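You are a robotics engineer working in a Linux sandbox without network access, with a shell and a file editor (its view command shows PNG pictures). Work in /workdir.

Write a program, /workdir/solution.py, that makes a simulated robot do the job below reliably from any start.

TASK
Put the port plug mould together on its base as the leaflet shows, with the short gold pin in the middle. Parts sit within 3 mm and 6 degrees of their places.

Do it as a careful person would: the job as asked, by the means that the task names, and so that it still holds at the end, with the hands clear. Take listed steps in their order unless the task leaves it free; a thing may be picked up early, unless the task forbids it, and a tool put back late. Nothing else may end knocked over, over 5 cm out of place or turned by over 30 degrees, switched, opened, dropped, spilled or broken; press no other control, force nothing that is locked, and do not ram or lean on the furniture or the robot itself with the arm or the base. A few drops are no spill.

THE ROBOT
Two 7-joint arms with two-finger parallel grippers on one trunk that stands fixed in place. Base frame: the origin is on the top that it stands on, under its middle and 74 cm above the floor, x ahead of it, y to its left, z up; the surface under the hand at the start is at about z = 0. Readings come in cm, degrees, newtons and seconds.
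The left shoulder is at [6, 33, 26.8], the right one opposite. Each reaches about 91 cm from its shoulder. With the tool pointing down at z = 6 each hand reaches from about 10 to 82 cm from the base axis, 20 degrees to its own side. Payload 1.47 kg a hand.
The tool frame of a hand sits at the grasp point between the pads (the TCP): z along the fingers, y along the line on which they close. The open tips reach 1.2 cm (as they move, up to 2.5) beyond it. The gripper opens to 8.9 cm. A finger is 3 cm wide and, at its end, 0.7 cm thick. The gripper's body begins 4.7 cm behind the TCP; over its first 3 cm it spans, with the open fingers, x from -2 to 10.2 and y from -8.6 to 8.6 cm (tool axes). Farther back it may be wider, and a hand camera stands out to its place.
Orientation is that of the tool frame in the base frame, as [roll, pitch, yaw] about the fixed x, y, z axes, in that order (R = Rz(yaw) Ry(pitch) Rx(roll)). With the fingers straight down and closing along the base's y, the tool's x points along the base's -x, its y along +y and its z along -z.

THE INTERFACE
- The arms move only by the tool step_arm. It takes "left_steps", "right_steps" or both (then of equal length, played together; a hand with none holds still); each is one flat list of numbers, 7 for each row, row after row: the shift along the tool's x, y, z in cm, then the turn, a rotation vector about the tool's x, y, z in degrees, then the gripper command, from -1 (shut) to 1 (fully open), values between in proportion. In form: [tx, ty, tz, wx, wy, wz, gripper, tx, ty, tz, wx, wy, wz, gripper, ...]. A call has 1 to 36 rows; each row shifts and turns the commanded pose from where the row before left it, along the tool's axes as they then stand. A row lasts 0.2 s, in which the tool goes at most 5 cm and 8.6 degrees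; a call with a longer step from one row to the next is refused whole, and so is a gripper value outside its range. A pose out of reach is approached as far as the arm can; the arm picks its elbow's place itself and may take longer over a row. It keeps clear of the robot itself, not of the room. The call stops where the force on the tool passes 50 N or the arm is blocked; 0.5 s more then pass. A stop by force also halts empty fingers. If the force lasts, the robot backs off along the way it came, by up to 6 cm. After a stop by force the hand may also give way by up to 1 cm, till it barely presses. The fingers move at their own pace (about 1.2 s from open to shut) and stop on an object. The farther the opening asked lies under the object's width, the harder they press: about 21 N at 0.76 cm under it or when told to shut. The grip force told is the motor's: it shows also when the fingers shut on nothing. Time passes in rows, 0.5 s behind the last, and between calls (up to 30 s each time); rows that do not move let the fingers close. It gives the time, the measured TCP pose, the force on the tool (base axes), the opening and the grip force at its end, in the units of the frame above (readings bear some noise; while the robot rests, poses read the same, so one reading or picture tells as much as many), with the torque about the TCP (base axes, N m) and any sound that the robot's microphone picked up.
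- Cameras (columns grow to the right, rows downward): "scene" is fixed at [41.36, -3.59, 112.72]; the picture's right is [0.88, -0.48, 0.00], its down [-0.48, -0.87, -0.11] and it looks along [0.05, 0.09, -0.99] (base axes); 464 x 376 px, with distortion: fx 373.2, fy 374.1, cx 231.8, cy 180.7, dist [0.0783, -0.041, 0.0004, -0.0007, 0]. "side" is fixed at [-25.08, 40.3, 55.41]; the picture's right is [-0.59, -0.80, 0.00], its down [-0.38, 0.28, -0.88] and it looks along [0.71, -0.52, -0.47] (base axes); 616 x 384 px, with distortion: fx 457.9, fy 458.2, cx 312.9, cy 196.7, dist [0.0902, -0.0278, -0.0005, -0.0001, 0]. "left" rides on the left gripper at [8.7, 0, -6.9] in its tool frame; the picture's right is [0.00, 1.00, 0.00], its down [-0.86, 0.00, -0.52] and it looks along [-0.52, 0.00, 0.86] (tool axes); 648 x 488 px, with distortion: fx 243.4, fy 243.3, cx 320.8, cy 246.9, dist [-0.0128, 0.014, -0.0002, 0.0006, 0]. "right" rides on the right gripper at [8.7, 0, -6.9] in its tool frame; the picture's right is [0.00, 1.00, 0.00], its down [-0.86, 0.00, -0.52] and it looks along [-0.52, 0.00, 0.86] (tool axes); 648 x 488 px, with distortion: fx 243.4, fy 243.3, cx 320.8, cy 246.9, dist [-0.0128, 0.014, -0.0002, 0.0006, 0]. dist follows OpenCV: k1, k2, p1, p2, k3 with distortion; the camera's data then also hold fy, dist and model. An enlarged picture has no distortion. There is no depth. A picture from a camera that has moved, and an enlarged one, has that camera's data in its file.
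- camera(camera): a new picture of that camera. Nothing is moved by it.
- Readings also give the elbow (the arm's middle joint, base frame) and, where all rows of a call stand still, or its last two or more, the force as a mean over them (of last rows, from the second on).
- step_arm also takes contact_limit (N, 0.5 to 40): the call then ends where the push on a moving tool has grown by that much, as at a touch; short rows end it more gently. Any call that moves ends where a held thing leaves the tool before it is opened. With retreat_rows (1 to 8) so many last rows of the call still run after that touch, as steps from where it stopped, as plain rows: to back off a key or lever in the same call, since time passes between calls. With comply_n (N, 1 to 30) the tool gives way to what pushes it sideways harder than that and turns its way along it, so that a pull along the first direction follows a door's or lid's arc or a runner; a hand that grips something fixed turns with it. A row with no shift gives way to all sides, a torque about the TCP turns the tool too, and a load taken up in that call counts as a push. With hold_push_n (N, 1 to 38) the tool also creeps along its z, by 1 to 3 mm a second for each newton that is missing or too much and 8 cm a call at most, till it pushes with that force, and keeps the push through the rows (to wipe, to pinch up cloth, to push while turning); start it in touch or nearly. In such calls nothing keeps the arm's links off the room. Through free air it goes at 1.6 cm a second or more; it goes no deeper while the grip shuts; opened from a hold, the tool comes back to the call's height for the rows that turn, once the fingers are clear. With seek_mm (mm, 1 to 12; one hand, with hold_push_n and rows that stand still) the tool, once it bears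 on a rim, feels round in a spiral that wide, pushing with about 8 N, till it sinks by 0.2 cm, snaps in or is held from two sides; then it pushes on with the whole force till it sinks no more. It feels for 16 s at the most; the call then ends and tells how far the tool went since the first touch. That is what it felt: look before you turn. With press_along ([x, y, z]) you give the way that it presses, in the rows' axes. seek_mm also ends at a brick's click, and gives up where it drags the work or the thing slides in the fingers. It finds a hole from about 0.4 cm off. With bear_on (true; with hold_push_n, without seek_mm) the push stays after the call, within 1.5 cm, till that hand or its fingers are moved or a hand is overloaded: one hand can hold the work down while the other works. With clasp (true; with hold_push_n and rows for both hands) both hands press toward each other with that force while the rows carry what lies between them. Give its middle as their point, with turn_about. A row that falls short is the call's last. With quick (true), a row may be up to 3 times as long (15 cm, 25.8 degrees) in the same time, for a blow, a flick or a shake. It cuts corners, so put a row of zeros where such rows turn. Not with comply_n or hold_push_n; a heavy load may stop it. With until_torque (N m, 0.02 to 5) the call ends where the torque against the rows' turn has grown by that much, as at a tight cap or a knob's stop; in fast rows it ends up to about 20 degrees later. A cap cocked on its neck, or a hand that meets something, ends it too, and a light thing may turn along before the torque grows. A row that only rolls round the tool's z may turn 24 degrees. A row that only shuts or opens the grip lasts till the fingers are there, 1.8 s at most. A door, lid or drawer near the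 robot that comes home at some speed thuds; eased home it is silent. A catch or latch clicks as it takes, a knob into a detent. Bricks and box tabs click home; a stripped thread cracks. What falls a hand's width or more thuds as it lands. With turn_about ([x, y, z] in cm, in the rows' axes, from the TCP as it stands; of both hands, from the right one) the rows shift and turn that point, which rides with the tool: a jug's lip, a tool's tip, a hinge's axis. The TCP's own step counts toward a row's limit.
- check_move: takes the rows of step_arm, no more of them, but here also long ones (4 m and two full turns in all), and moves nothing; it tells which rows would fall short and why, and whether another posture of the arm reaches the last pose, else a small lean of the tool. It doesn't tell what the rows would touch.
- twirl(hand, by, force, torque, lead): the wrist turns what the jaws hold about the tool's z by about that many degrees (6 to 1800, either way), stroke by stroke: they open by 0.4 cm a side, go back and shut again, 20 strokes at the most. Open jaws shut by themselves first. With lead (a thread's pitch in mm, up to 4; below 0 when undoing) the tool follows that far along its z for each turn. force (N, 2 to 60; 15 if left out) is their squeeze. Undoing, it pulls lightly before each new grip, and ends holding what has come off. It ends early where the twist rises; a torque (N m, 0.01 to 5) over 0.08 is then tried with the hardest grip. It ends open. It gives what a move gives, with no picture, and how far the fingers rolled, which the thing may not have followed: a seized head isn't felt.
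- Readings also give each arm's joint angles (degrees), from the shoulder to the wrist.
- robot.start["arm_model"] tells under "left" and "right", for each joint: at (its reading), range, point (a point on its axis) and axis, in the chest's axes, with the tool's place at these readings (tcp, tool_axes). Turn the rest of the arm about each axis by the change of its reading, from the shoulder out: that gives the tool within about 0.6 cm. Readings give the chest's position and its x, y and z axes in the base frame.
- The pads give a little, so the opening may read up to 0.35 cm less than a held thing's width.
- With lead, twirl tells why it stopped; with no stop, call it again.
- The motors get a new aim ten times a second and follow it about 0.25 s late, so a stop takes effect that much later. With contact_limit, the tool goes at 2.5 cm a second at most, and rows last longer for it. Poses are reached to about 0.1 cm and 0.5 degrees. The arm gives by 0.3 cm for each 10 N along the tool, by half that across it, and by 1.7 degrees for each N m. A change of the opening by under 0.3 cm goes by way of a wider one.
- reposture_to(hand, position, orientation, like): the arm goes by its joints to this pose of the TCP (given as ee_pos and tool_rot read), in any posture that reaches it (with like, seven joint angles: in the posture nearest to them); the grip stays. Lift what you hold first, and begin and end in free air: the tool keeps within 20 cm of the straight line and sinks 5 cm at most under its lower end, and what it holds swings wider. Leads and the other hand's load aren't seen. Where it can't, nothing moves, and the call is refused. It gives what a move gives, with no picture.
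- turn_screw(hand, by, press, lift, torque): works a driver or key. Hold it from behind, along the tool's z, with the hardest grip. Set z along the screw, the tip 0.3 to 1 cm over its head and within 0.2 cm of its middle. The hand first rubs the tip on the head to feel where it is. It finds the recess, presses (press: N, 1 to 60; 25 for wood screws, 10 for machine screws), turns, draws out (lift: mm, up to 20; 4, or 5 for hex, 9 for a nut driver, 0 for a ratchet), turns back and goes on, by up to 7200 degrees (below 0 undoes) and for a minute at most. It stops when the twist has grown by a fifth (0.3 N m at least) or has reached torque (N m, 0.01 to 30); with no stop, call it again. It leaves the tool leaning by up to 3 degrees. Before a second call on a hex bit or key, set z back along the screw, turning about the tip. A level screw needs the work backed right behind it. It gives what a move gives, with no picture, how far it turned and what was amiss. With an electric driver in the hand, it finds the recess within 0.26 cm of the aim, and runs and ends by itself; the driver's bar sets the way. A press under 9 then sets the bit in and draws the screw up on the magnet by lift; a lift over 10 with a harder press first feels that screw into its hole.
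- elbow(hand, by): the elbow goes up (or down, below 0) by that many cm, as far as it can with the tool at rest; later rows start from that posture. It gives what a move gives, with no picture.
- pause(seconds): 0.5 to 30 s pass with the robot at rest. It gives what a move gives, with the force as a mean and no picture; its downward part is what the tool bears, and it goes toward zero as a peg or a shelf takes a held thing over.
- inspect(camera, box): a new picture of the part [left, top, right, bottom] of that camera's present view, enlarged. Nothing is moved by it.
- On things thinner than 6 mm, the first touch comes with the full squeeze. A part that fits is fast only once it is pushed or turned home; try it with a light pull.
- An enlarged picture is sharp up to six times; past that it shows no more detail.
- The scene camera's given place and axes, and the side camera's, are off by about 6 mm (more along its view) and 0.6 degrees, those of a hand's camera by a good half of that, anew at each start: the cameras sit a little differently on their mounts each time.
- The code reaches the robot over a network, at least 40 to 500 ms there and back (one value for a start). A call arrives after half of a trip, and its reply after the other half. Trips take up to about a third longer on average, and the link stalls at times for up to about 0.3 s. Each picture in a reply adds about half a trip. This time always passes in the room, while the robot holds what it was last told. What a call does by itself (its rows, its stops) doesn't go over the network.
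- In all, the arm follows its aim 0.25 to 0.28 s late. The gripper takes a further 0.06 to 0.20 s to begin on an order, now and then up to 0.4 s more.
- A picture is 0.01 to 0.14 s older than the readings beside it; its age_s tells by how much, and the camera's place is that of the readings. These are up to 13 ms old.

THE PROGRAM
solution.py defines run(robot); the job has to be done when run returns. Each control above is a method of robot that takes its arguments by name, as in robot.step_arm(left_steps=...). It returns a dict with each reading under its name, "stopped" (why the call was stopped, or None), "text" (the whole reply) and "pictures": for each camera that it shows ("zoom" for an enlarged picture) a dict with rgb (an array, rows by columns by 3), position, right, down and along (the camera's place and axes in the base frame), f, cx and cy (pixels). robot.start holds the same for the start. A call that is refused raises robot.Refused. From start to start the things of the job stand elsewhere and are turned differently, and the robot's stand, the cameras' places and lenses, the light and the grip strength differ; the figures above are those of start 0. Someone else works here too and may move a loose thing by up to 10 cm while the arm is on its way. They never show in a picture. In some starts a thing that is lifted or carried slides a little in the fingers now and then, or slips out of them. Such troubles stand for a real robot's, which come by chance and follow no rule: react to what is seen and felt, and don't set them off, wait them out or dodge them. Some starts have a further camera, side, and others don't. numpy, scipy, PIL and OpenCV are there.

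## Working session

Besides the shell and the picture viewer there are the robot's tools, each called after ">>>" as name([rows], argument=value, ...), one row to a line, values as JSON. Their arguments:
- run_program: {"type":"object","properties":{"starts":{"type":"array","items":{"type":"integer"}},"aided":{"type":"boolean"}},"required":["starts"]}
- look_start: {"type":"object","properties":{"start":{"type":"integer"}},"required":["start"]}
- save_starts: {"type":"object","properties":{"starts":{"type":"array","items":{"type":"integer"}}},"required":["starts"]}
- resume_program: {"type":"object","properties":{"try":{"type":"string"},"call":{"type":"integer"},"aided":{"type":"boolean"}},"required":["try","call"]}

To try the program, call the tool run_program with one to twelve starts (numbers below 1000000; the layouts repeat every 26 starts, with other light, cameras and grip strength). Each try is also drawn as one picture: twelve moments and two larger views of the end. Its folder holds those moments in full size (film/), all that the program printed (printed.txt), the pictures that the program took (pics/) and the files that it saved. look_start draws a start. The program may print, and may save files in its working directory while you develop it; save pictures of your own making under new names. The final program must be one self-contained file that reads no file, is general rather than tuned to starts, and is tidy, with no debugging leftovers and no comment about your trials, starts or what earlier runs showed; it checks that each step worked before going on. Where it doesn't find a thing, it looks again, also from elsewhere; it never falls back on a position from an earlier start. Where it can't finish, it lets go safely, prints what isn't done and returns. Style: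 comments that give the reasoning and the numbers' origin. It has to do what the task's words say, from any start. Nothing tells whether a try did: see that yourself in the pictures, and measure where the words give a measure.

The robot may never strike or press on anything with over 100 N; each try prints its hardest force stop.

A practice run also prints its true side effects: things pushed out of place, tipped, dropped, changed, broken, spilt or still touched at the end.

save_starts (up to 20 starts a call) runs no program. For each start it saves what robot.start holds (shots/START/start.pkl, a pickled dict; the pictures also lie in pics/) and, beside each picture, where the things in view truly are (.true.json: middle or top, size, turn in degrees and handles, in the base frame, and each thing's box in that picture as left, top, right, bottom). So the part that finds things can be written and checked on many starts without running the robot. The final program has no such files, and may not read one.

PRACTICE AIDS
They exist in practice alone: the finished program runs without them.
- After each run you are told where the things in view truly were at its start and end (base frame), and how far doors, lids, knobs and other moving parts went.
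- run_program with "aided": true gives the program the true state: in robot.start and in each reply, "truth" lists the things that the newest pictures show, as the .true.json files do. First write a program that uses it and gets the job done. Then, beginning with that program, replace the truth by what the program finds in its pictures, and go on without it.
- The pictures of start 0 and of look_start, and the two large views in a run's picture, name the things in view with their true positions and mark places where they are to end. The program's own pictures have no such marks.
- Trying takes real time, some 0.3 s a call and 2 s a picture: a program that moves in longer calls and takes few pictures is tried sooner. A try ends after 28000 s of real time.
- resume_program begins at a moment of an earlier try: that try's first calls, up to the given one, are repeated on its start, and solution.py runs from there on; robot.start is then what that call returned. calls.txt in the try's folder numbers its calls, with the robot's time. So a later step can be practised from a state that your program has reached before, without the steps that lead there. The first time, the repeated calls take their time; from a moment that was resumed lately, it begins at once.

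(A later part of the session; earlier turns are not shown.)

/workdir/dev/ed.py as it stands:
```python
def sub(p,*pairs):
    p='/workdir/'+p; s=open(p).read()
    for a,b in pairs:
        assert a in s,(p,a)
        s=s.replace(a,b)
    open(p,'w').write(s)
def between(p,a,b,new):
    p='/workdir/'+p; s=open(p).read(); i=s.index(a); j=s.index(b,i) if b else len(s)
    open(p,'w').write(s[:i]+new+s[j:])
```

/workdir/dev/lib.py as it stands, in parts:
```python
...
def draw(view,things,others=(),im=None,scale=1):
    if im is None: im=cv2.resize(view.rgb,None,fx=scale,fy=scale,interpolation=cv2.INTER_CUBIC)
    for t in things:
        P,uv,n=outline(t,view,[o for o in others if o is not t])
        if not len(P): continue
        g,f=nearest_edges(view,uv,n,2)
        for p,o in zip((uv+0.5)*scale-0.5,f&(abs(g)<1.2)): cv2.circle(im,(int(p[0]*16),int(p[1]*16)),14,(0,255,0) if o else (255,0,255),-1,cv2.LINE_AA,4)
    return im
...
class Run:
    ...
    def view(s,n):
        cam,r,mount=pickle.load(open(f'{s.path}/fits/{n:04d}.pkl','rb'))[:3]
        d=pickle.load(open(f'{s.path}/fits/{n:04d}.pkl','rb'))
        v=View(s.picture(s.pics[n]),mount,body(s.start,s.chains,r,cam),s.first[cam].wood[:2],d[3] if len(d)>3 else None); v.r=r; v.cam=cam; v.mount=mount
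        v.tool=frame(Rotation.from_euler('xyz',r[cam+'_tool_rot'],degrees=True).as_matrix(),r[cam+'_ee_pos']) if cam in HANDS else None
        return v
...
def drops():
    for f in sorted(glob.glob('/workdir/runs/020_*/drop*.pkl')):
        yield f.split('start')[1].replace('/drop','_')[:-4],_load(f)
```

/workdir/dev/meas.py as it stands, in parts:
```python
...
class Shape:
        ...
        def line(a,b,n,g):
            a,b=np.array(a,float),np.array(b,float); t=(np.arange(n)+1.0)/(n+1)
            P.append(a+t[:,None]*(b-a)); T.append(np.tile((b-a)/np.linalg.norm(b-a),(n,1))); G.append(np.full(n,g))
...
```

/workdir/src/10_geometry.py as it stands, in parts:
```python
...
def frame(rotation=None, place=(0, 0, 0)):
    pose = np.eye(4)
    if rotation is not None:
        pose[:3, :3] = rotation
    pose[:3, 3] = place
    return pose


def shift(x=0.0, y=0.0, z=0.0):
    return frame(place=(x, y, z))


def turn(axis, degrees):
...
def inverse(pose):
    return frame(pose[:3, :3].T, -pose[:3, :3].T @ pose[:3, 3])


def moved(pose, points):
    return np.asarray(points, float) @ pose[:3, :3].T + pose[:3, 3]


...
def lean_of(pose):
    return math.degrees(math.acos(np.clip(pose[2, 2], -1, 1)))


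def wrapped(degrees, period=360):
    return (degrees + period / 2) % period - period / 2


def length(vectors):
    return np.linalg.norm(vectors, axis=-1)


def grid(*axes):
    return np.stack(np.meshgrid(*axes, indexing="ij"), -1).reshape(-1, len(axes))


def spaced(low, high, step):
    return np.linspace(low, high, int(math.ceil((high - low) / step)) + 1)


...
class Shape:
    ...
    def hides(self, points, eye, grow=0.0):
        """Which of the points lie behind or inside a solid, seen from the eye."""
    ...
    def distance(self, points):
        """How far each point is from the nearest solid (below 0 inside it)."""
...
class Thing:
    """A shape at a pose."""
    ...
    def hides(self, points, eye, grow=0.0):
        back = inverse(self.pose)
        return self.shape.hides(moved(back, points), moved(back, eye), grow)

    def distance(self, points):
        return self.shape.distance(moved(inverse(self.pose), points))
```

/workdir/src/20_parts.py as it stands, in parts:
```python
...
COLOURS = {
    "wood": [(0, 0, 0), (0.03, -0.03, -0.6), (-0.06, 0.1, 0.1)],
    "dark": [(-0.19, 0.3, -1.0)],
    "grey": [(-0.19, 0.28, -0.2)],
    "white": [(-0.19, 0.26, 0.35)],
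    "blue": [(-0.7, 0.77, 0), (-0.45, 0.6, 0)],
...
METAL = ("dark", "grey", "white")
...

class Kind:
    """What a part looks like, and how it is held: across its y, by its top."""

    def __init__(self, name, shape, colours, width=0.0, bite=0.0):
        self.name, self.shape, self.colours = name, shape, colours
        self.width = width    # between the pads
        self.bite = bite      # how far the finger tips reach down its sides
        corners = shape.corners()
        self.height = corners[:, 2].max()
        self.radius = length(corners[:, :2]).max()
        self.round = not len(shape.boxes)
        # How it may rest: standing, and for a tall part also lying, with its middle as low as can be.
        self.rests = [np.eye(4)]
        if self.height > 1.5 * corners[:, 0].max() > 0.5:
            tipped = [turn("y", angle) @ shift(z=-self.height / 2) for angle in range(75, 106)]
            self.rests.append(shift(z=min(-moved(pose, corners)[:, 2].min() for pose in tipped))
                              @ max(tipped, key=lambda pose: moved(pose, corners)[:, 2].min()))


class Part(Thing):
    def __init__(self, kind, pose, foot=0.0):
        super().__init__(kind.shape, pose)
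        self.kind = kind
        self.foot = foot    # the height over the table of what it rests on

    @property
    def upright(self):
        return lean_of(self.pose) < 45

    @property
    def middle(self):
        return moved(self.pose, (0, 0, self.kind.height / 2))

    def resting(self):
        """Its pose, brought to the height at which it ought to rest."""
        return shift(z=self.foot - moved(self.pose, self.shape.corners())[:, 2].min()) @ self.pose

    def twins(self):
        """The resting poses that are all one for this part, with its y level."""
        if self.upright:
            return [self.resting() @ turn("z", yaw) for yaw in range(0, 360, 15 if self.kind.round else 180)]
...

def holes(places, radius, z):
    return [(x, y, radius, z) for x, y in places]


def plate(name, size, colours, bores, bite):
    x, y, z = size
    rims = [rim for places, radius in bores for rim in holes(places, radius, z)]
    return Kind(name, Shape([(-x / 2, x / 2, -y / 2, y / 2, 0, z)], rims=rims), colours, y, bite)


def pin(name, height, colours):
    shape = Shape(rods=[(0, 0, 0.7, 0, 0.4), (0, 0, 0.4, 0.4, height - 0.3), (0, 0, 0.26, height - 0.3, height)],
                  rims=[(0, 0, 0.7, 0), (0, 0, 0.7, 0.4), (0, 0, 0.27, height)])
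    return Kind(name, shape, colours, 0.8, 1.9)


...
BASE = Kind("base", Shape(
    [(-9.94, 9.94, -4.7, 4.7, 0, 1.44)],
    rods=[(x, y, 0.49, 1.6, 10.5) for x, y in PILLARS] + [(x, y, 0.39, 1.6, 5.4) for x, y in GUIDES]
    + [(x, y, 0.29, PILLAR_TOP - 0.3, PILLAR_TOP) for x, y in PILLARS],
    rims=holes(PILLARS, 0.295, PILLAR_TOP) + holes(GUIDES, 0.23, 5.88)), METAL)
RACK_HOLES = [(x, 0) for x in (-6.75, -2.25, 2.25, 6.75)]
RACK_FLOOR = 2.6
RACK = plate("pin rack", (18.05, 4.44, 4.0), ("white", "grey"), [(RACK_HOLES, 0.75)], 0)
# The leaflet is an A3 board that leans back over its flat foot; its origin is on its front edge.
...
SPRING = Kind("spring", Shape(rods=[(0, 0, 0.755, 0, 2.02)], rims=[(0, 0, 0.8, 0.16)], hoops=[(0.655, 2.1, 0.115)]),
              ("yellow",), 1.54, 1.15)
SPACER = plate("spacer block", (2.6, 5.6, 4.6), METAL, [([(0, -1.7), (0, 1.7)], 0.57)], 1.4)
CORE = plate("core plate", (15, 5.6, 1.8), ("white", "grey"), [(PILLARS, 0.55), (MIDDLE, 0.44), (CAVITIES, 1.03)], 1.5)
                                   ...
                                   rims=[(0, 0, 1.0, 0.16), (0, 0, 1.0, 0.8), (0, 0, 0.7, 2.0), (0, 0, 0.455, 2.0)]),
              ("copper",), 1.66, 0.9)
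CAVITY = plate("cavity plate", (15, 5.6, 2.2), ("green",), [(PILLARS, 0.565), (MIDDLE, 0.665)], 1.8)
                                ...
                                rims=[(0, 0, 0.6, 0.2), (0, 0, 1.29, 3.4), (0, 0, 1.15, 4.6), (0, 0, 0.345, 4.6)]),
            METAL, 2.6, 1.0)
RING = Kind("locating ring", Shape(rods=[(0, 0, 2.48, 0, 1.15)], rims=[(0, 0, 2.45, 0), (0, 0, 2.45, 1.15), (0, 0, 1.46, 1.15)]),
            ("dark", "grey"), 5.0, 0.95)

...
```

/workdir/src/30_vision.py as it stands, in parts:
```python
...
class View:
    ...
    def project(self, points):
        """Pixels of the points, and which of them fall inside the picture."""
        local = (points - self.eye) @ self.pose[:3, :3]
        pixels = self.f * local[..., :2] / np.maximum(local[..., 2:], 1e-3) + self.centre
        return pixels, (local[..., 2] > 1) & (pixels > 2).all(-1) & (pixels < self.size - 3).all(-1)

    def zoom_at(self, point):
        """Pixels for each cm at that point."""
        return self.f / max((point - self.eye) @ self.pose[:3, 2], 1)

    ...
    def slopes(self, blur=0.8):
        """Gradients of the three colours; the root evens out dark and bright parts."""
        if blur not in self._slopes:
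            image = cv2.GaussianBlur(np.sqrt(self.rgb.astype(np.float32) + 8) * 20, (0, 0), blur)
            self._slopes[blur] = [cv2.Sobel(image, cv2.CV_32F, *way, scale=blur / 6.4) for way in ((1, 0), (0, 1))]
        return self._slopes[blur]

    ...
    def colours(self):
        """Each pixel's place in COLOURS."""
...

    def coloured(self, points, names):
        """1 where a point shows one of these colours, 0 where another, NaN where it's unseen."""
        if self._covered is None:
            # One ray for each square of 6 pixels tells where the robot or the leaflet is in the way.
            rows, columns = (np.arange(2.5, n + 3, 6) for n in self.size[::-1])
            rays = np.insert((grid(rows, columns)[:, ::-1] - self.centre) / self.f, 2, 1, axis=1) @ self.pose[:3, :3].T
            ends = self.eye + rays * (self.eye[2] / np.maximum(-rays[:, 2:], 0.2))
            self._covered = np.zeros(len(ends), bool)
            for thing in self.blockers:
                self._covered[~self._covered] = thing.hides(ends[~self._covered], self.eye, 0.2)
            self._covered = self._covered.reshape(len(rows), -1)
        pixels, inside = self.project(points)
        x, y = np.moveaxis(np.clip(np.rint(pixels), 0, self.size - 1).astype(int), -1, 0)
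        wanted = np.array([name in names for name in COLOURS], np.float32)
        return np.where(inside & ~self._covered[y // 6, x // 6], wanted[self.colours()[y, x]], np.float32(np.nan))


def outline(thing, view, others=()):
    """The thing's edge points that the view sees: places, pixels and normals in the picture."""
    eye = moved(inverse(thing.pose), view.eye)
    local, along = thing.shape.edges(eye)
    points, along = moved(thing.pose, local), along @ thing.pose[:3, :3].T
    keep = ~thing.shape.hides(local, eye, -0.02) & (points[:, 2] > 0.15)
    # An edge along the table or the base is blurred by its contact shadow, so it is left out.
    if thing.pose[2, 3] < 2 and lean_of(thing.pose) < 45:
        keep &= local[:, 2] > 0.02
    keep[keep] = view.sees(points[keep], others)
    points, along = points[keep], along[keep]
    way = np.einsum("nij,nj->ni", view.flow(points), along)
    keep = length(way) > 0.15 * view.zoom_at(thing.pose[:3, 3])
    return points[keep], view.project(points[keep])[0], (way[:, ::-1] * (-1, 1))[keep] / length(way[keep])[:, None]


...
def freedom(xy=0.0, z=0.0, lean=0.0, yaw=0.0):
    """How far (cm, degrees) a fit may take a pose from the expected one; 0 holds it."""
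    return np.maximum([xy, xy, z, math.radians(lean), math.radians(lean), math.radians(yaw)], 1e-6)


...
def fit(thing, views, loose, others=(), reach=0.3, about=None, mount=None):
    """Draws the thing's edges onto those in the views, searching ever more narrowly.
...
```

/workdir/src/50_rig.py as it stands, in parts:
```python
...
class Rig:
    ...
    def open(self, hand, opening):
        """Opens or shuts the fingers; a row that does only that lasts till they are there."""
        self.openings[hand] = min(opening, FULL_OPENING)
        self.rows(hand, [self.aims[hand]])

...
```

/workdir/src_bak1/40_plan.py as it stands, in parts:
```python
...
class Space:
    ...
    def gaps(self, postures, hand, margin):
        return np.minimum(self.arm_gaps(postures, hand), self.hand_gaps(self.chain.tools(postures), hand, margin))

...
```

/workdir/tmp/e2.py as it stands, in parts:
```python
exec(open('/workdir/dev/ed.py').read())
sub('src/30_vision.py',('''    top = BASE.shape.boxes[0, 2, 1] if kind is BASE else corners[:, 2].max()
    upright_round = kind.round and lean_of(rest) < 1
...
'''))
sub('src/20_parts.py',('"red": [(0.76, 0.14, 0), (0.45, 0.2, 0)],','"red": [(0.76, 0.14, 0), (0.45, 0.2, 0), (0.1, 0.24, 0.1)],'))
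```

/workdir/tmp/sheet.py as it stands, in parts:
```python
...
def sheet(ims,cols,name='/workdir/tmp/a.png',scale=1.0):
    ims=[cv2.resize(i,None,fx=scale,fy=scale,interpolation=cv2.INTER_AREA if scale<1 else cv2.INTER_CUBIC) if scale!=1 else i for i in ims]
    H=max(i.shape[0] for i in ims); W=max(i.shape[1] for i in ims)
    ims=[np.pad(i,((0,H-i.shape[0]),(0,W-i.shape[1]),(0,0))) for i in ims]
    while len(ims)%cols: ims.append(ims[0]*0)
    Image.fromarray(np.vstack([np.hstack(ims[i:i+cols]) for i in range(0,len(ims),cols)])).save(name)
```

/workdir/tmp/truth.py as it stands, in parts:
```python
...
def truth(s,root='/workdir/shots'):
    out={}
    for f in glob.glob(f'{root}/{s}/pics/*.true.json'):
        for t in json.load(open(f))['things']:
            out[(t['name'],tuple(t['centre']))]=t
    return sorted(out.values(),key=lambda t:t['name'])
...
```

View /workdir/tmp/a.png

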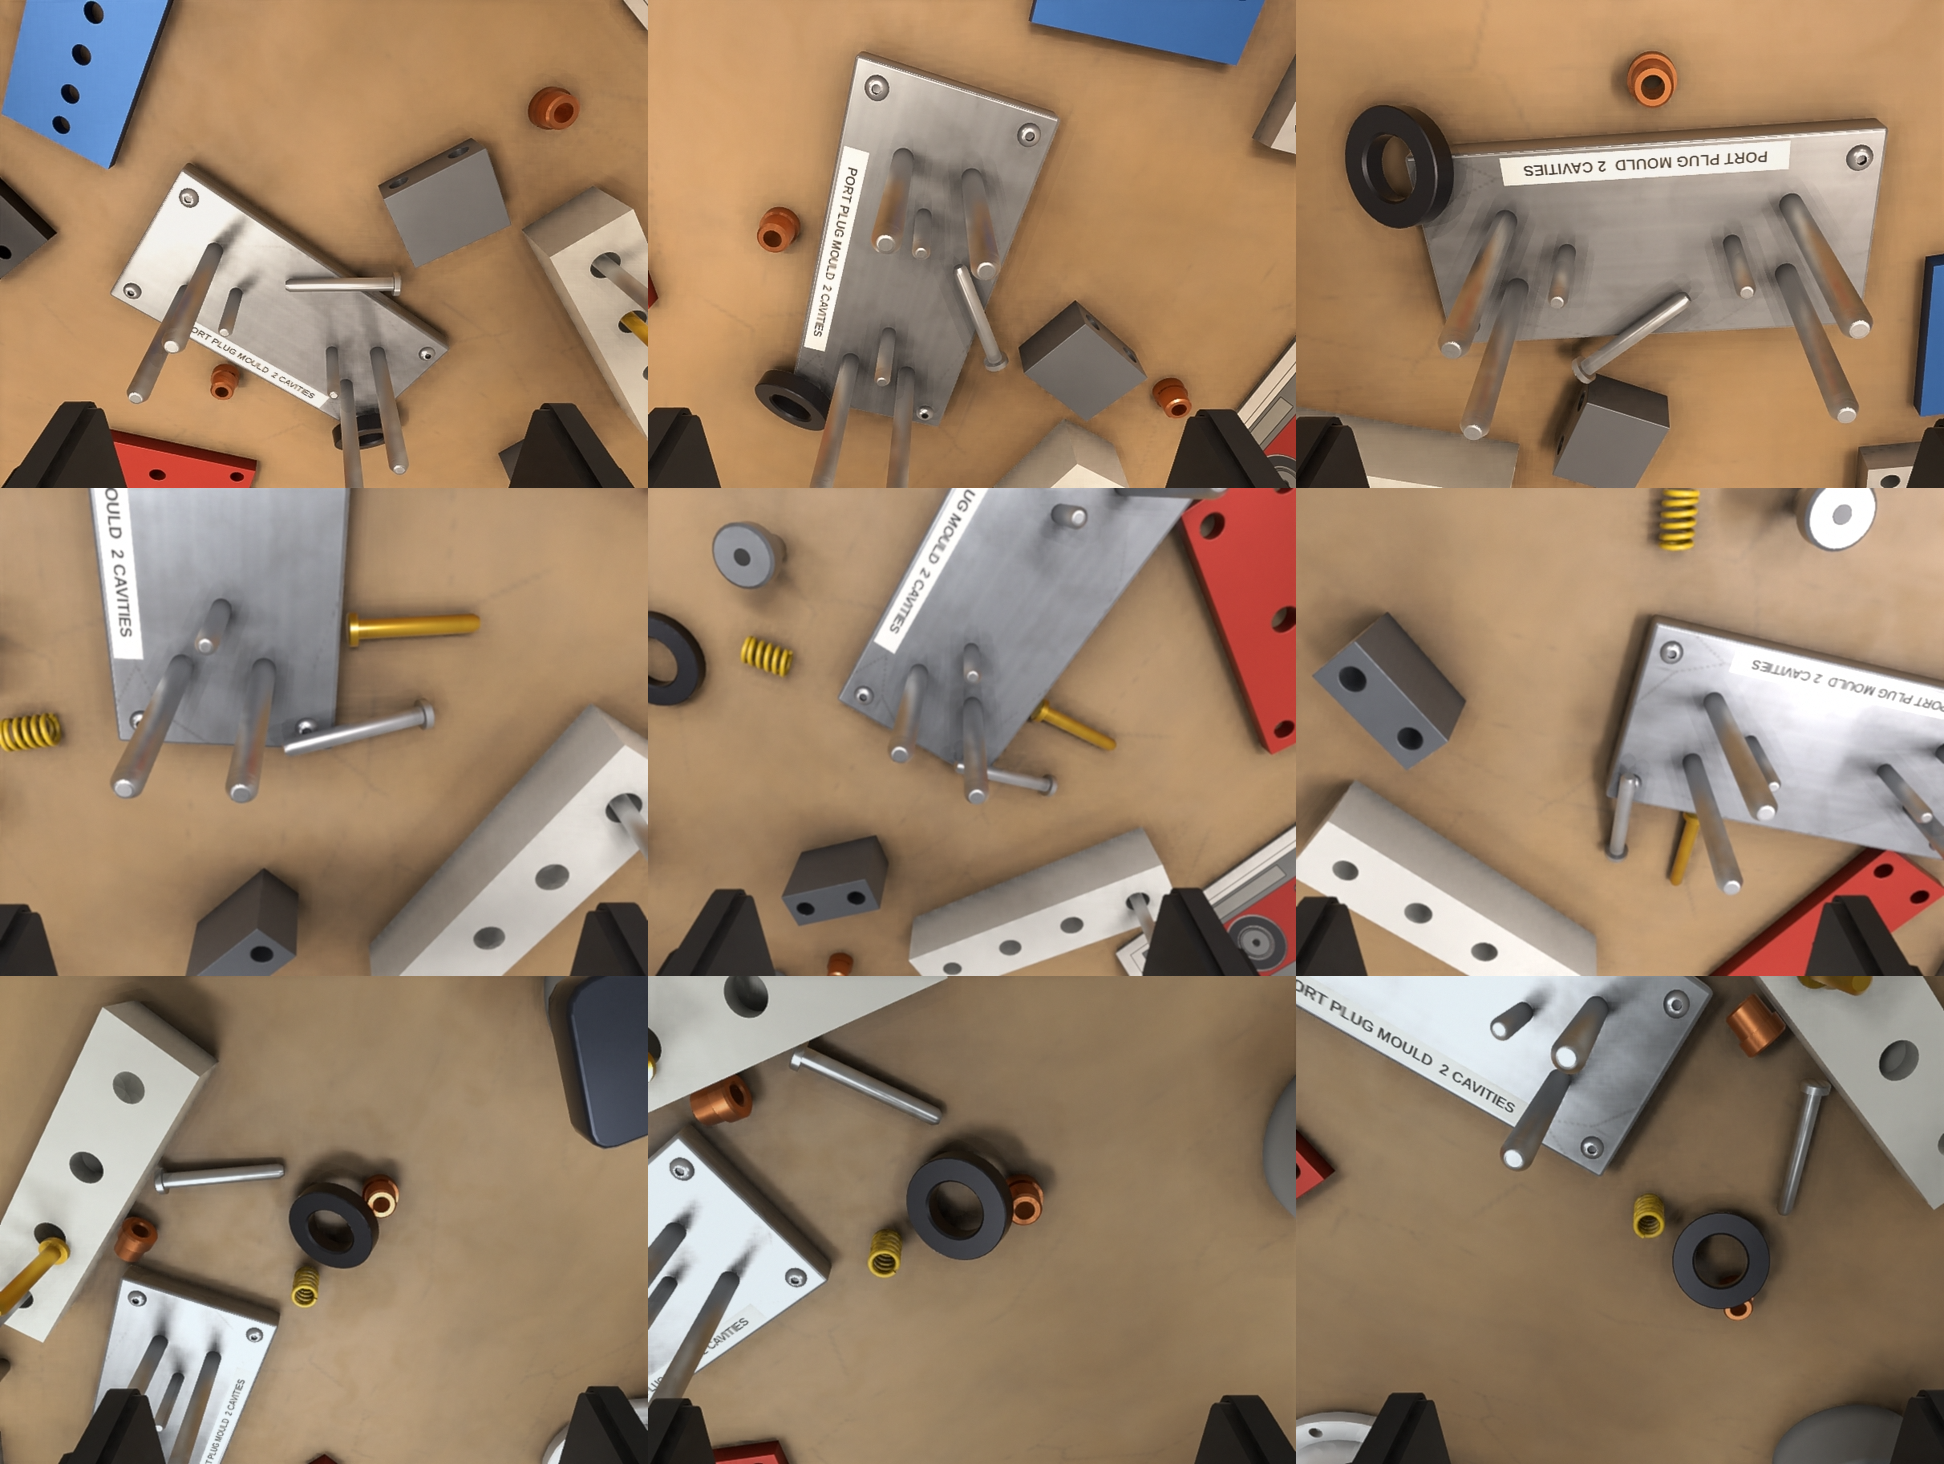

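```bash
cd /workdir; cat > src/35_hunt.py <<'EOF'


# ---------------------------------------------------------------------------
# Finding a part that has fallen, and may rest in any way, in pictures from several sides
# ---------------------------------------------------------------------------

EDGE_WAYS = 8    # edges are told apart by their direction, in so many steps over half a turn


def evenly(points, count, weights=None):
    weights = np.cumsum(np.ones(len(points)) if weights is None else weights)
    return points[np.searchsorted(weights, (np.arange(count) + 0.5) / count * weights[-1])]


@functools.cache
def aspects(kind):
    """How a kind looks from 200 sides. Gives the sides, and for each one points about the part's middle:
    36 on its edges, the same a little along those edges, 12 within its outline and 16 just outside it.
    """
    index = np.arange(200) + 0.5
    up = 1 - index / 100
    # The golden angle spreads them evenly over the sphere.
    sides = np.column_stack([np.sqrt(1 - up ** 2) * np.cos(2.4 * index), np.sqrt(1 - up ** 2) * np.sin(2.4 * index), up])
    shape, middle = kind.shape, np.array([0, 0, kind.height / 2])
    skin = np.random.default_rng(0).permutation(shape.skin()) - middle
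    halo, points = skin * (1 + 0.45 / np.abs(skin).max(0)), []
    for eye in middle + 30 * sides:
        places, along = shape.edges(eye)
        spans = np.minimum(length(places - np.roll(places, 1, 0)), 0.5) * ~shape.hides(places, eye, -0.02)
        edges = evenly(np.hstack([places - middle, along]), 36, spans)
        clear = ~shape.hides(eye + 2 * (middle + halo - eye), eye, 0.12)
        points.append(np.vstack([edges[:, :3], edges[:, :3] + 0.1 * edges[:, 3:], evenly(skin, 12) * 0.8, evenly(halo, 16, clear)]))
    return sides.astype(np.float32), np.array(points, np.float32)


class Traces:
    """What one view shows that the known things don't account for."""

    def __init__(self, view, known):
        self.view, self.covers = view, []
        gx, gy = view.slopes()
        steepest = (gx ** 2 + gy ** 2).argmax(2)[..., None]
        gx, gy = (np.take_along_axis(slope, steepest, 2)[..., 0] for slope in (gx, gy))
        edges = cv2.Canny((10 * gx).astype(np.int16), (10 * gy).astype(np.int16), 25, 45, L2gradient=True) > 0
        ways = self._way(-gy, gx)
        accounted = np.zeros((EDGE_WAYS, *edges.shape), np.uint8)
        for thing in known:
            _, pixels, normals = outline(thing, view, [other for other in known if other is not thing])
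            along = normals[:, ::-1] * (-1, 1) * 0.25 * view.zoom_at(thing.pose[:3, 3])
            for pixel, step, way in zip(pixels, along, self._way(*along.T)):
                for near in (way - 1, way, way + 1):
                    cv2.line(accounted[near % EDGE_WAYS], *np.rint([pixel - step, pixel + step]).astype(int).tolist(), 1, 4)
            self.covers.append((thing.kind, self._cover(thing)))
        edges &= ~np.take_along_axis(accounted, ways[None], 0)[0].astype(bool)
        # For each direction, how many pixels away the nearest such edge is.
        self.gaps = np.array([cv2.distanceTransform((~(edges & (np.abs(wrapped(ways - way, EDGE_WAYS)) <= 1))).astype(np.uint8),
                                                    cv2.DIST_L2, 3) for way in range(EDGE_WAYS)])
        self.blind = view.covered()

    @staticmethod
    def _way(dx, dy):
        return np.rint(np.arctan2(dy, dx) * (EDGE_WAYS / np.pi)).astype(int) % EDGE_WAYS

    def _cover(self, thing):
        """The pixels that a thing's solids take up."""
        cover, shape = np.zeros(self.view.rgb.shape[:2], np.uint8), thing.shape
        for corners in np.split(shape.corners(), np.cumsum([8] * len(shape.boxes) + [24] * len(shape.rods))[:-1]):
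            pixels = np.clip(self.view.project(moved(thing.pose, corners))[0], -1e4, 1e4)
            cv2.fillConvexPoly(cover, cv2.convexHull(np.rint(pixels).astype(np.int32)), 1)
        return cv2.dilate(cover, np.ones((3, 3), np.uint8)) > 0

    def patches(self, kind):
        """1 where a pixel has the kind's colours, 0 where not, and a little where something else may be the cause."""
        patches = np.array([name in kind.colours for name in COLOURS], np.float32)[self.view.colours()]
        for other, cover in self.covers:
            if set(other.colours) & set(kind.colours) or {other.colours[0], kind.colours[0]} <= set(METAL):
                patches[cover] *= 0.25
        patches[self.blind] = 0.25
        return patches

    def rate(self, kind, patches, turns, middles, slack):
        """How well the view agrees with each pose, up to 2: for edges within the slack (cm), and for a patch of colour."""
        view, (sides, points) = self.view, aspects(kind)
        points = points[(np.einsum("nij,ni->nj", turns, view.eye - middles).astype(np.float32) @ sides.T).argmax(1)]
        axes = view.pose[:3, :3]
        local = points @ (axes.T @ turns).transpose(0, 2, 1).astype(np.float32) + ((middles - view.eye) @ axes).astype(np.float32)[:, None]
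        zooms = view.f / np.maximum(local[..., 2], 1)
        x, y = (local[..., i] * zooms + np.float32(view.centre[i]) for i in (0, 1))
        ways = self._way(x[:, 36:72] - x[:, :36], y[:, 36:72] - y[:, :36])
        inside = (x > 0) & (y > 0) & (x < view.size[0] - 1) & (y < view.size[1] - 1)
        x, y = (x * inside + 0.5).astype(int), (y * inside + 0.5).astype(int)
        near = np.maximum(1 - self.gaps[ways, y[:, :36], x[:, :36]] / (slack * zooms[:, :36]), 0)
        near = np.where(inside[:, :36] & ~self.blind[y[:, :36], x[:, :36]], near, 0.3)
        colour = np.where(inside[:, 72:], patches[y[:, 72:], x[:, 72:]], 0.25)
        return near.mean(1) + colour[:, :12].mean(1) - colour[:, 12:].mean(1)


def hunt(kind, traces, floors, chance):
    """The few poses of a part that agree best with the traces, with their ratings. floors are points that it may rest on."""
    patches = [trace.patches(kind) for trace in traces]

    def rate(turns, middles, slack):
        return np.mean([trace.rate(kind, patch, turns, middles, slack) for trace, patch in zip(traces, patches)], 0)

    def jolted(turns, radians):
        return Rotation.from_rotvec(chance.normal(size=(len(turns), 3)) * radians).as_matrix() @ turns

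    # Random guesses first: in one of the ways that it can rest, and every other one leaning on something.
    size, guesses = length(kind.shape.corners() - (0, 0, kind.height / 2)).max(), []
    for _ in range(12):
        rests = np.array(kind.rests)[chance.integers(len(kind.rests), size=3000)]
        leaning = chance.integers(2, size=(3000, 1))
        turns = jolted(Rotation.from_euler("z", chance.uniform(0, 7, (3000, 1))).as_matrix() @ rests[:, :3, :3], 0.25 * leaning)
        middles = floors[chance.integers(len(floors), size=3000)]
        middles[:, 2] -= (turns[:, 2] @ (kind.shape.corners() - (0, 0, kind.height / 2)).T).min(1)
        rating = rate(turns, middles, 0.4 + 0.1 * size)
        guesses += [(turns[i], middles[i]) for i in np.argsort(-rating)[:16]]
    # Then each of the best is bettered by trial, in ever smaller steps, while the poorer ones drop out.
    turns, middles = map(np.array, zip(*guesses))
    for scale in 0.8 ** np.arange(14):
        count, step = len(turns), (0.2 + 0.08 * size) * scale
        moves = np.tile(np.linspace(0, 1.4, 16), count)[:, None]
        turns = jolted(np.repeat(turns, 16, 0), 1.5 * step / size * moves)
        middles = np.repeat(middles, 16, 0) + chance.normal(size=(16 * count, 3)) * step * moves
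        rating = rate(turns, middles, 0.15 + step).reshape(count, 16)
        kept = np.argsort(-rating.max(1))[:max(int(0.85 * count), 30)]
        best = 16 * kept + rating[kept].argmax(1)
        turns, middles, rating = turns[best], middles[best], rating.ravel()[best]
    found = []
    for turned, middle, rated in zip(turns, middles, rating):
        pose = frame(turned, middle) @ shift(z=-kind.height / 2)
        if len(found) < 4 and all(length((pose - other)[:3, 3]) > 0.5 or pose[:3, 2] @ other[:3, 2] < 0.95 for other, _ in found):
            found.append((pose, rated))
    return found
EOF
cat > tmp/e.py <<'EOF'
exec(open('/workdir/dev/ed.py').read())
between('src/30_vision.py','    def coloured(self, points, names):','def outline(thing','''    def covered(self):
        """The pixels at which the robot or the leaflet is in the way; one ray tells for each square of 6."""
        if self._covered is None:
            rows, columns = (np.arange(2.5, n + 3, 6) for n in self.size[::-1])
            rays = np.insert((grid(rows, columns)[:, ::-1] - self.centre) / self.f, 2, 1, axis=1) @ self.pose[:3, :3].T
            ends = self.eye + rays * (self.eye[2] / np.maximum(-rays[:, 2:], 0.2))
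            covered = np.zeros(len(ends), bool)
            for thing in self.blockers:
                covered[~covered] = thing.hides(ends[~covered], self.eye, 0.2)
            self._covered = covered.reshape(len(rows), -1).repeat(6, 0).repeat(6, 1)[:self.size[1], :self.size[0]]
        return self._covered

    def coloured(self, points, names):
        """1 where a point shows one of these colours, 0 where another, NaN where it's unseen."""
        pixels, inside = self.project(points)
        x, y = np.moveaxis(np.clip(np.rint(pixels), 0, self.size - 1).astype(int), -1, 0)
        wanted = np.array([name in names for name in COLOURS], np.float32)
        return np.where(inside & ~self.covered()[y, x], wanted[self.colours()[y, x]], np.float32(np.nan))


''')
EOF
cat dev/ed.py; python3 tmp/e.py; grep -n "def outline" -B6 src/30_vision.py
```

```text
def sub(p,*pairs):
    p='/workdir/'+p; s=open(p).read()
    for a,b in pairs:
        assert a in s,(p,a)
        s=s.replace(a,b)
    open(p,'w').write(s)
def between(p,a,b,new):
    p='/workdir/'+p; s=open(p).read(); i=s.index(a); j=s.index(b,i) if b else len(s)
    open(p,'w').write(s[:i]+new+s[j:])
114-        pixels, inside = self.project(points)
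115-        x, y = np.moveaxis(np.clip(np.rint(pixels), 0, self.size - 1).astype(int), -1, 0)
116-        wanted = np.array([name in names for name in COLOURS], np.float32)
117-        return np.where(inside & ~self.covered()[y, x], wanted[self.colours()[y, x]], np.float32(np.nan))
118-
119-
120:def outline(thing, view, others=()):
```

```bash
cd /workdir; cat > tmp/e.py <<'EOF'
exec(open('/workdir/dev/ed.py').read())
between('src/20_parts.py','class Kind:','def holes(','''class Kind:
    """What a part looks like, and how it is held: across its y, by its top.

    falls are the turns (axis, degrees) after which it may come to rest; a part that flips is the same either way up.
    """

    def __init__(self, name, shape, colours, width=0.0, bite=0.0, falls=(), flips=False):
        self.name, self.shape, self.colours = name, shape, colours
        self.width = width    # between the pads
        self.bite = bite      # how far the finger tips reach down its sides
        corners = shape.corners()
        self.height = corners[:, 2].max()
        self.radius = length(corners[:, :2]).max()
        self.middle = np.array([0, 0, self.height / 2])
        self.round = not len(shape.boxes)
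        self.rests = [np.eye(4)]
        for axis, degrees in falls:
            # A part with a head lies aslant, with its middle as low as can be.
            tipped = [turn(axis, degrees + slant) @ shift(*-self.middle) for slant in range(-15, 16)]
            rise, rest = min(((-moved(pose, corners)[:, 2].min(), pose) for pose in tipped), key=lambda pair: pair[0])
            self.rests.append(shift(z=rise) @ rest)
        # The turns that leave it as it was.
        self.twins = np.array([shift(*self.middle) @ turn("x", flip) @ turn("z", spin) @ shift(*-self.middle)
                               for flip in (0, 180)[:1 + flips] for spin in range(0, 360, 15 if self.round else 180)])


class Part(Thing):
    def __init__(self, kind, pose, foot=0.0):
        super().__init__(kind.shape, pose)
        self.kind = kind
        self.foot = foot    # the height over the table of its lowest point

    @property
    def middle(self):
        return moved(self.pose, self.kind.middle)

    @property
    def rest(self):
        """Which of its kind's rests it is nearest to; 0 is standing."""
        return int(np.argmax([rest[2, :3] @ self.pose[2, :3] for rest in self.kind.rests]))

    @property
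    def slant(self):
        """By how many degrees it leans from that rest."""
        return lean_of(self.pose @ inverse(self.kind.rests[self.rest]))

    def resting(self):
        """Its pose, brought to the height at which it ought to rest."""
        return shift(z=self.foot - moved(self.pose, self.shape.corners())[:, 2].min()) @ self.pose

    def twins(self):
        """The resting poses that are all one for this part, and in the same rest."""
        poses = self.resting() @ self.kind.twins
        likeness = poses[:, 2, :3] @ self.kind.rests[self.rest][2, :3]
        return poses[likeness > likeness.max() - 0.02]


''')
sub('src/20_parts.py',
('''def plate(name, size, colours, bores, bite):''','''def plate(name, size, colours, bores, bite, falls=(("x", 90),), flips=True):'''),
('''rims=rims), colours, y, bite)''','''rims=rims), colours, y, bite, falls, flips)'''),
('''colours, 0.8, 1.9)''','''colours, 0.8, 1.9, [("y", 90)])'''),
('''[(RACK_HOLES, 0.75)], 0)''','''[(RACK_HOLES, 0.75)], 0, ())'''),
('''("yellow",), 1.54, 1.15)''','''("yellow",), 1.54, 1.15, [("y", 90)], flips=True)'''),
('''0.57)], 1.4)''','''0.57)], 1.4, [("y", 90), ("x", 90)])'''),
('''("copper",), 1.66, 0.9)''','''("copper",), 1.66, 0.9, [("y", 90), ("y", 180)])'''),
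('''METAL, 2.6, 1.0)''','''METAL, 2.6, 1.0, [("y", 90), ("y", 180)])'''),
('''("dark", "grey"), 5.0, 0.95)''','''("dark", "grey"), 5.0, 0.95, flips=True)'''),
)
EOF
python3 tmp/e.py
cat > tmp/t51.py <<'EOF'
exec(open('/workdir/dev/lib.py').read())
print({t['name']:t['size'] for t in truth(0)})
def floors(point,things):
    P=point*(1,1,0)+grid(spaced(-11,11,0.3),spaced(-11,11,0.3),[0]); out=[P]
    for t in things:
        top=1.6 if t.kind is BASE else moved(t.pose,t.shape.corners())[:,2].max()
        Q=P+(0,0,top); out.append(Q[t.distance(Q)<0.5])
    return np.vstack(out)
for k,d in drops():
    if sys.argv[1:] and k not in sys.argv[1:]: continue
    t0=time.process_time(); kind=d['kind']; tr=[Traces(v,d['things']) for v in d['views']]; t1=time.process_time()
    F=hunt(kind,tr,floors(d['point'],d['things']),np.random.default_rng(0)); t2=time.process_time()
    T=d['truth']; s=f"{k} {kind.name:14s} n{len(tr)} tilt{T['tilt']:4d} t{t1-t0:.1f}+{t2-t1:.1f}"
    for pose,r in F[:3]:
        f=fit(Thing(kind.shape,pose),d['views'],freedom(.3,.3,5,5),d['things'],0.3,shift(*moved(pose,kind.middle)))
        s+=f" | r{r:.2f} sh{f.share:.2f} e{length(moved(f.pose,kind.middle)-T['centre']):.2f} l{lean_of(f.pose):.0f}"
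    print(s,flush=True)
EOF
export OMP_NUM_THREADS=1; python3 tmp/t51.py
```

```text
{'cavity plate': [15.0, 5.6, 2.2], 'core insert': [2.0, 2.0, 2.0], 'core plate': [15.0, 5.6, 1.8], 'cover plate': [15.0, 5.6, 1.2], 'ejector pin': [1.4, 1.4, 6.8], 'ejector plate': [9.4, 5.6, 1.2], 'locating ring': [5.0, 5.0, 1.1], 'retainer plate': [9.4, 5.6, 1.0], 'return spring': [1.6, 1.5, 2.3], 'spacer block': [2.6, 5.6, 4.6], 'sprue bush': [2.6, 2.6, 4.6], 'sprue puller': [1.4, 1.4, 5.6]}
31_00 spacer block   n3 tilt   0 t0.8+1.0 | r1.64 sh0.98 e0.05 l1 | r1.29 sh0.95 e0.06 l1 | r1.24 sh0.35 e0.14 l14
31_01 spacer block   n3 tilt  90 t0.7+1.0 | r1.82 sh0.95 e0.06 l90 | r1.77 sh0.94 e0.07 l90 | r1.52 sh0.46 e0.49 l68
31_02 locating ring  n3 tilt  28 t0.7+0.8 | r1.56 sh0.85 e0.10 l29
31_03 ejector pin    n3 tilt  90 t0.6+0.8 | r1.19 sh0.72 e0.09 l91 | r1.15 sh0.33 e12.94 l46 | r1.04 sh0.20 e4.67 l69
31_04 core insert    n3 tilt   0 t0.5+0.8 | r1.83 sh0.83 e0.05 l1 | r1.75 sh0.80 e0.84 l162
31_05 spring         n3 tilt   0 t0.6+0.9 | r1.78 sh0.82 e0.05 l0
31_06 spring         n3 tilt   0 t0.6+0.8 | r1.84 sh0.79 e0.05 l180 | r1.82 sh0.74 e9.54 l1 | r1.82 sh0.77 e0.05 l0
31_07 gold pin       n3 tilt  94 t0.6+0.8 | r1.68 sh0.69 e0.08 l94 | r1.36 sh0.35 e0.27 l96 | r1.34 sh0.41 e0.24 l79
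31_08 cover plate    n3 tilt   0 t0.6+0.9 | r1.88 sh1.00 e0.02 l0 | r1.59 sh1.00 e0.02 l0
31_09 ejector pin    n3 tilt  93 t0.6+0.8 | r1.46 sh0.56 e0.14 l95 | r1.41 sh0.46 e3.05 l93 | r1.32 sh0.40 e0.31 l99
31_10 core plate     n3 tilt  11 t0.5+0.8 | r1.93 sh0.99 e0.08 l11 | r1.48 sh0.99 e0.08 l11
31_11 ejector plate  n2 tilt  90 t0.4+0.6 | r1.23 sh0.98 e0.09 l91 | r1.09 sh0.66 e0.08 l90 | r1.04 sh0.12 e2.46 l105
31_12 cavity plate   n2 tilt   0 t0.3+0.6 | r1.84 sh0.96 e0.08 l0 | r1.57 sh0.97 e0.08 l1 | r1.57 sh0.97 e0.08 l0
40_00 ejector pin    n2 tilt  93 t0.4+0.7 | r1.26 sh0.61 e0.25 l92 | r1.16 sh0.51 e0.21 l81 | r1.16 sh0.68 e0.04 l93
40_01 ejector pin    n3 tilt  93 t0.7+0.8 | r1.36 sh0.68 e10.12 l93 | r1.33 sh0.59 e0.22 l89 | r1.23 sh0.40 e0.13 l78
40_02 spring         n3 tilt  90 t0.6+1.0 | r1.73 sh0.59 e0.21 l95 | r1.66 sh0.57 e0.19 l82 | r1.57 sh0.42 e0.09 l101
40_03 core insert    n3 tilt   0 t0.6+1.0 | r1.70 sh0.84 e0.43 l177 | r1.60 sh0.75 e0.67 l161 | r1.57 sh0.54 e0.64 l158
40_04 spacer block   n2 tilt   0 t0.4+0.6 | r1.59 sh0.98 e0.07 l0 | r1.42 sh0.98 e0.06 l0 | r1.35 sh0.73 e0.24 l1
40_05 core insert    n2 tilt 100 t0.4+0.6 | r1.74 sh0.71 e0.07 l98 | r1.59 sh0.39 e0.32 l46 | r1.58 sh0.43 e0.29 l152
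40_06 gold pin       n3 tilt  93 t0.6+0.8 | r1.45 sh0.77 e0.06 l93 | r1.38 sh0.29 e0.74 l86 | r1.33 sh0.41 e2.30 l46
40_07 spacer block   n3 tilt  90 t0.5+1.0 | r1.33 sh0.96 e0.06 l90 | r1.31 sh0.95 e0.07 l90 | r1.09 sh0.46 e0.59 l88
40_08 cover plate    n3 tilt   0 t0.7+1.0 | r1.86 sh0.99 e0.08 l0
40_09 cavity plate   n3 tilt   0 t0.6+1.0 | r1.85 sh0.99 e0.04 l0 | r1.55 sh0.99 e0.04 l0 | r1.53 sh0.99 e0.04 l0
68_00 core insert    n3 tilt  99 t0.7+0.9 | r1.14 sh0.55 e0.12 l97 | r1.02 sh0.27 e0.27 l129 | r1.01 sh0.38 e0.22 l57
68_01 gold pin       n3 tilt   0 t0.8+1.0 | r1.84 sh0.81 e0.09 l0
68_02 ejector pin    n3 tilt  93 t0.6+0.8 | r1.16 sh0.61 e0.28 l99 | r1.06 sh0.45 e0.31 l104 | r1.05 sh0.39 e0.16 l82
68_03 locating ring  n3 tilt  25 t0.6+0.8 | r1.86 sh0.94 e0.09 l26
68_04 spacer block   n3 tilt   0 t0.6+0.8 | r1.55 sh0.98 e0.07 l0 | r1.25 sh0.97 e0.08 l0 | r1.23 sh0.97 e0.09 l0
68_05 spring         n3 tilt   0 t0.6+0.8 | r1.20 sh0.31 e5.85 l31 | r1.18 sh0.81 e0.08 l1 | r1.14 sh0.80 e0.13 l5
68_06 retainer plate n3 tilt   0 t0.6+0.9 | r1.88 sh0.99 e0.05 l1
68_07 sprue bush     n3 tilt 180 t0.6+1.1 | r0.94 sh0.22 e16.36 l168 | r0.91 sh0.22 e15.69 l149 | r0.84 sh0.24 e16.02 l162
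68_08 cavity plate   n3 tilt 168 t0.7+0.8 | r1.74 sh0.97 e0.07 l12 | r1.37 sh0.38 e0.77 l12 | r1.36 sh0.97 e0.07 l12
68_09 ejector plate  n3 tilt  22 t0.6+0.8 | r1.73 sh0.97 e0.07 l22 | r1.44 sh0.49 e0.49 l9
68_10 core plate     n3 tilt   0 t0.6+0.8 | r1.75 sh0.98 e0.09 l0 | r1.49 sh0.98 e0.09 l0 | r1.49 sh0.98 e0.10 l1
75_00 spring         n3 tilt  90 t0.7+1.0 | r1.68 sh0.54 e0.17 l82 | r1.67 sh0.50 e0.19 l100 | r1.59 sh0.43 e0.18 l68
75_01 gold pin       n3 tilt  94 t0.8+0.8 | r1.57 sh0.59 e0.14 l95 | r1.51 sh0.58 e0.60 l81 | r1.46 sh0.61 e0.15 l96
75_02 ejector pin    n3 tilt  72 t0.7+0.9 | r1.22 sh0.64 e0.06 l72 | r1.12 sh0.29 e1.38 l106 | r1.06 sh0.26 e1.37 l111
75_03 spring         n2 tilt  90 t0.4+0.6 | r1.76 sh0.63 e0.10 l72 | r1.76 sh0.72 e0.07 l90 | r1.75 sh0.68 e0.19 l91
75_04 spacer block   n3 tilt  90 t0.6+0.8 | r1.52 sh0.93 e0.04 l90 | r1.40 sh0.91 e0.04 l90 | r1.32 sh0.93 e0.04 l90
75_05 ejector pin    n3 tilt  93 t0.5+0.8 | r1.57 sh0.71 e0.07 l93 | r1.28 sh0.36 e9.49 l91 | r1.27 sh0.33 e10.58 l93
75_06 core insert    n3 tilt 100 t0.6+0.7 | r1.75 sh0.60 e0.05 l98 | r1.57 sh0.39 e0.45 l13 | r1.54 sh0.60 e0.86 l124
75_07 cover plate    n3 tilt  14 t0.6+0.8 | r1.83 sh0.96 e0.09 l14 | r1.49 sh0.43 e0.59 l4 | r1.31 sh0.40 e0.20 l7
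75_08 cavity plate   n3 tilt   0 t0.6+0.8 | r1.90 sh1.00 e0.03 l0 | r1.44 sh1.00 e0.02 l0
75_09 spacer block   n3 tilt  90 t0.5+0.8 | r1.84 sh0.96 e0.03 l90 | r1.71 sh0.90 e0.03 l90 | r1.59 sh0.89 e0.04 l90
75_10 core insert    n3 tilt   0 t0.6+0.8 | r1.76 sh0.70 e0.52 l172 | r1.71 sh0.89 e0.05 l0 | r1.64 sh0.68 e0.28 l162
75_11 core plate     n2 tilt  15 t0.4+0.5 | r1.75 sh0.98 e0.07 l15 | r1.50 sh0.98 e0.07 l15 | r1.48 sh0.56 e0.42 l17
75_12 ejector plate  n3 tilt 180 t0.5+0.8 | r1.67 sh0.54 e0.05 l0
```

```bash
cd /workdir; cat > tmp/t52.py <<'EOF'
exec(open('/workdir/tmp/t51.py').read().split('for k,d in')[0])
D=dict(drops()); ims=[]
for k in sys.argv[1:]:
    d=D[k]; kind=d['kind']; c=np.array(d['truth']['centre']); tr=[Traces(v,d['things']) for v in d['views']]
    fl=floors(d['point'],d['things']); F=hunt(kind,tr,fl[length(fl[:,:2]-c[:2])<1.5],np.random.default_rng(0))
    fs=[fit(Thing(kind.shape,p),d['views'],freedom(.3,.3,5,5),d['things'],0.3,shift(*moved(p,kind.middle))) for p,r in F]
    print(k,[(round(r,2),round(f.share,2),round(lean_of(f.pose)),round(length(moved(f.pose,kind.middle)-c),2)) for f,(p,r) in zip(fs,F)]); f=max(fs,key=lambda f:f.share)
    for v in (d['views']*2)[:3]:
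        R=int(v.zoom_at(c)*(kind.height/2+1)); s=200/R; uv=v.project(c)[0]
        im=draw(v,[Thing(kind.shape,f.pose)],d['things'],scale=s); im=np.pad(im,((200,200),(200,200),(0,0))); x,y=(uv*s).astype(int).clip(0,None)
        ims.append(im[y+50:y+350,x+50:x+350])
sheet(ims,6)
EOF
export OMP_NUM_THREADS=1; python3 tmp/t52.py 68_07 40_03 75_10 75_06 68_02 75_01 75_00 40_02
```

```text
{'cavity plate': [15.0, 5.6, 2.2], 'core insert': [2.0, 2.0, 2.0], 'core plate': [15.0, 5.6, 1.8], 'cover plate': [15.0, 5.6, 1.2], 'ejector pin': [1.4, 1.4, 6.8], 'ejector plate': [9.4, 5.6, 1.2], 'locating ring': [5.0, 5.0, 1.1], 'retainer plate': [9.4, 5.6, 1.0], 'return spring': [1.6, 1.5, 2.3], 'spacer block': [2.6, 5.6, 4.6], 'sprue bush': [2.6, 2.6, 4.6], 'sprue puller': [1.4, 1.4, 5.6]}
68_07 [(np.float64(0.76), np.float64(0.79), 180, np.float64(0.05))]
40_03 [(np.float64(1.74), np.float64(0.77), 179, np.float64(0.47)), (np.float64(1.65), np.float64(0.76), 162, np.float64(0.5))]
75_10 [(np.float64(1.76), np.float64(0.63), 166, np.float64(0.28)), (np.float64(1.75), np.float64(0.91), 1, np.float64(0.04))]
75_06 [(np.float64(1.76), np.float64(0.65), 97, np.float64(0.05))]
68_02 [(np.float64(1.19), np.float64(0.62), 98, np.float64(0.28)), (np.float64(1.17), np.float64(0.47), 95, np.float64(0.38)), (np.float64(1.12), np.float64(0.46), 105, np.float64(0.28))]
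75_01 [(np.float64(1.68), np.float64(0.61), 95, np.float64(0.14))]
75_00 [(np.float64(1.68), np.float64(0.52), 83, np.float64(0.17)), (np.float64(1.68), np.float64(0.53), 92, np.float64(0.13))]
40_02 [(np.float64(1.73), np.float64(0.57), 96, np.float64(0.21)), (np.float64(1.66), np.float64(0.59), 89, np.float64(0.1))]
```

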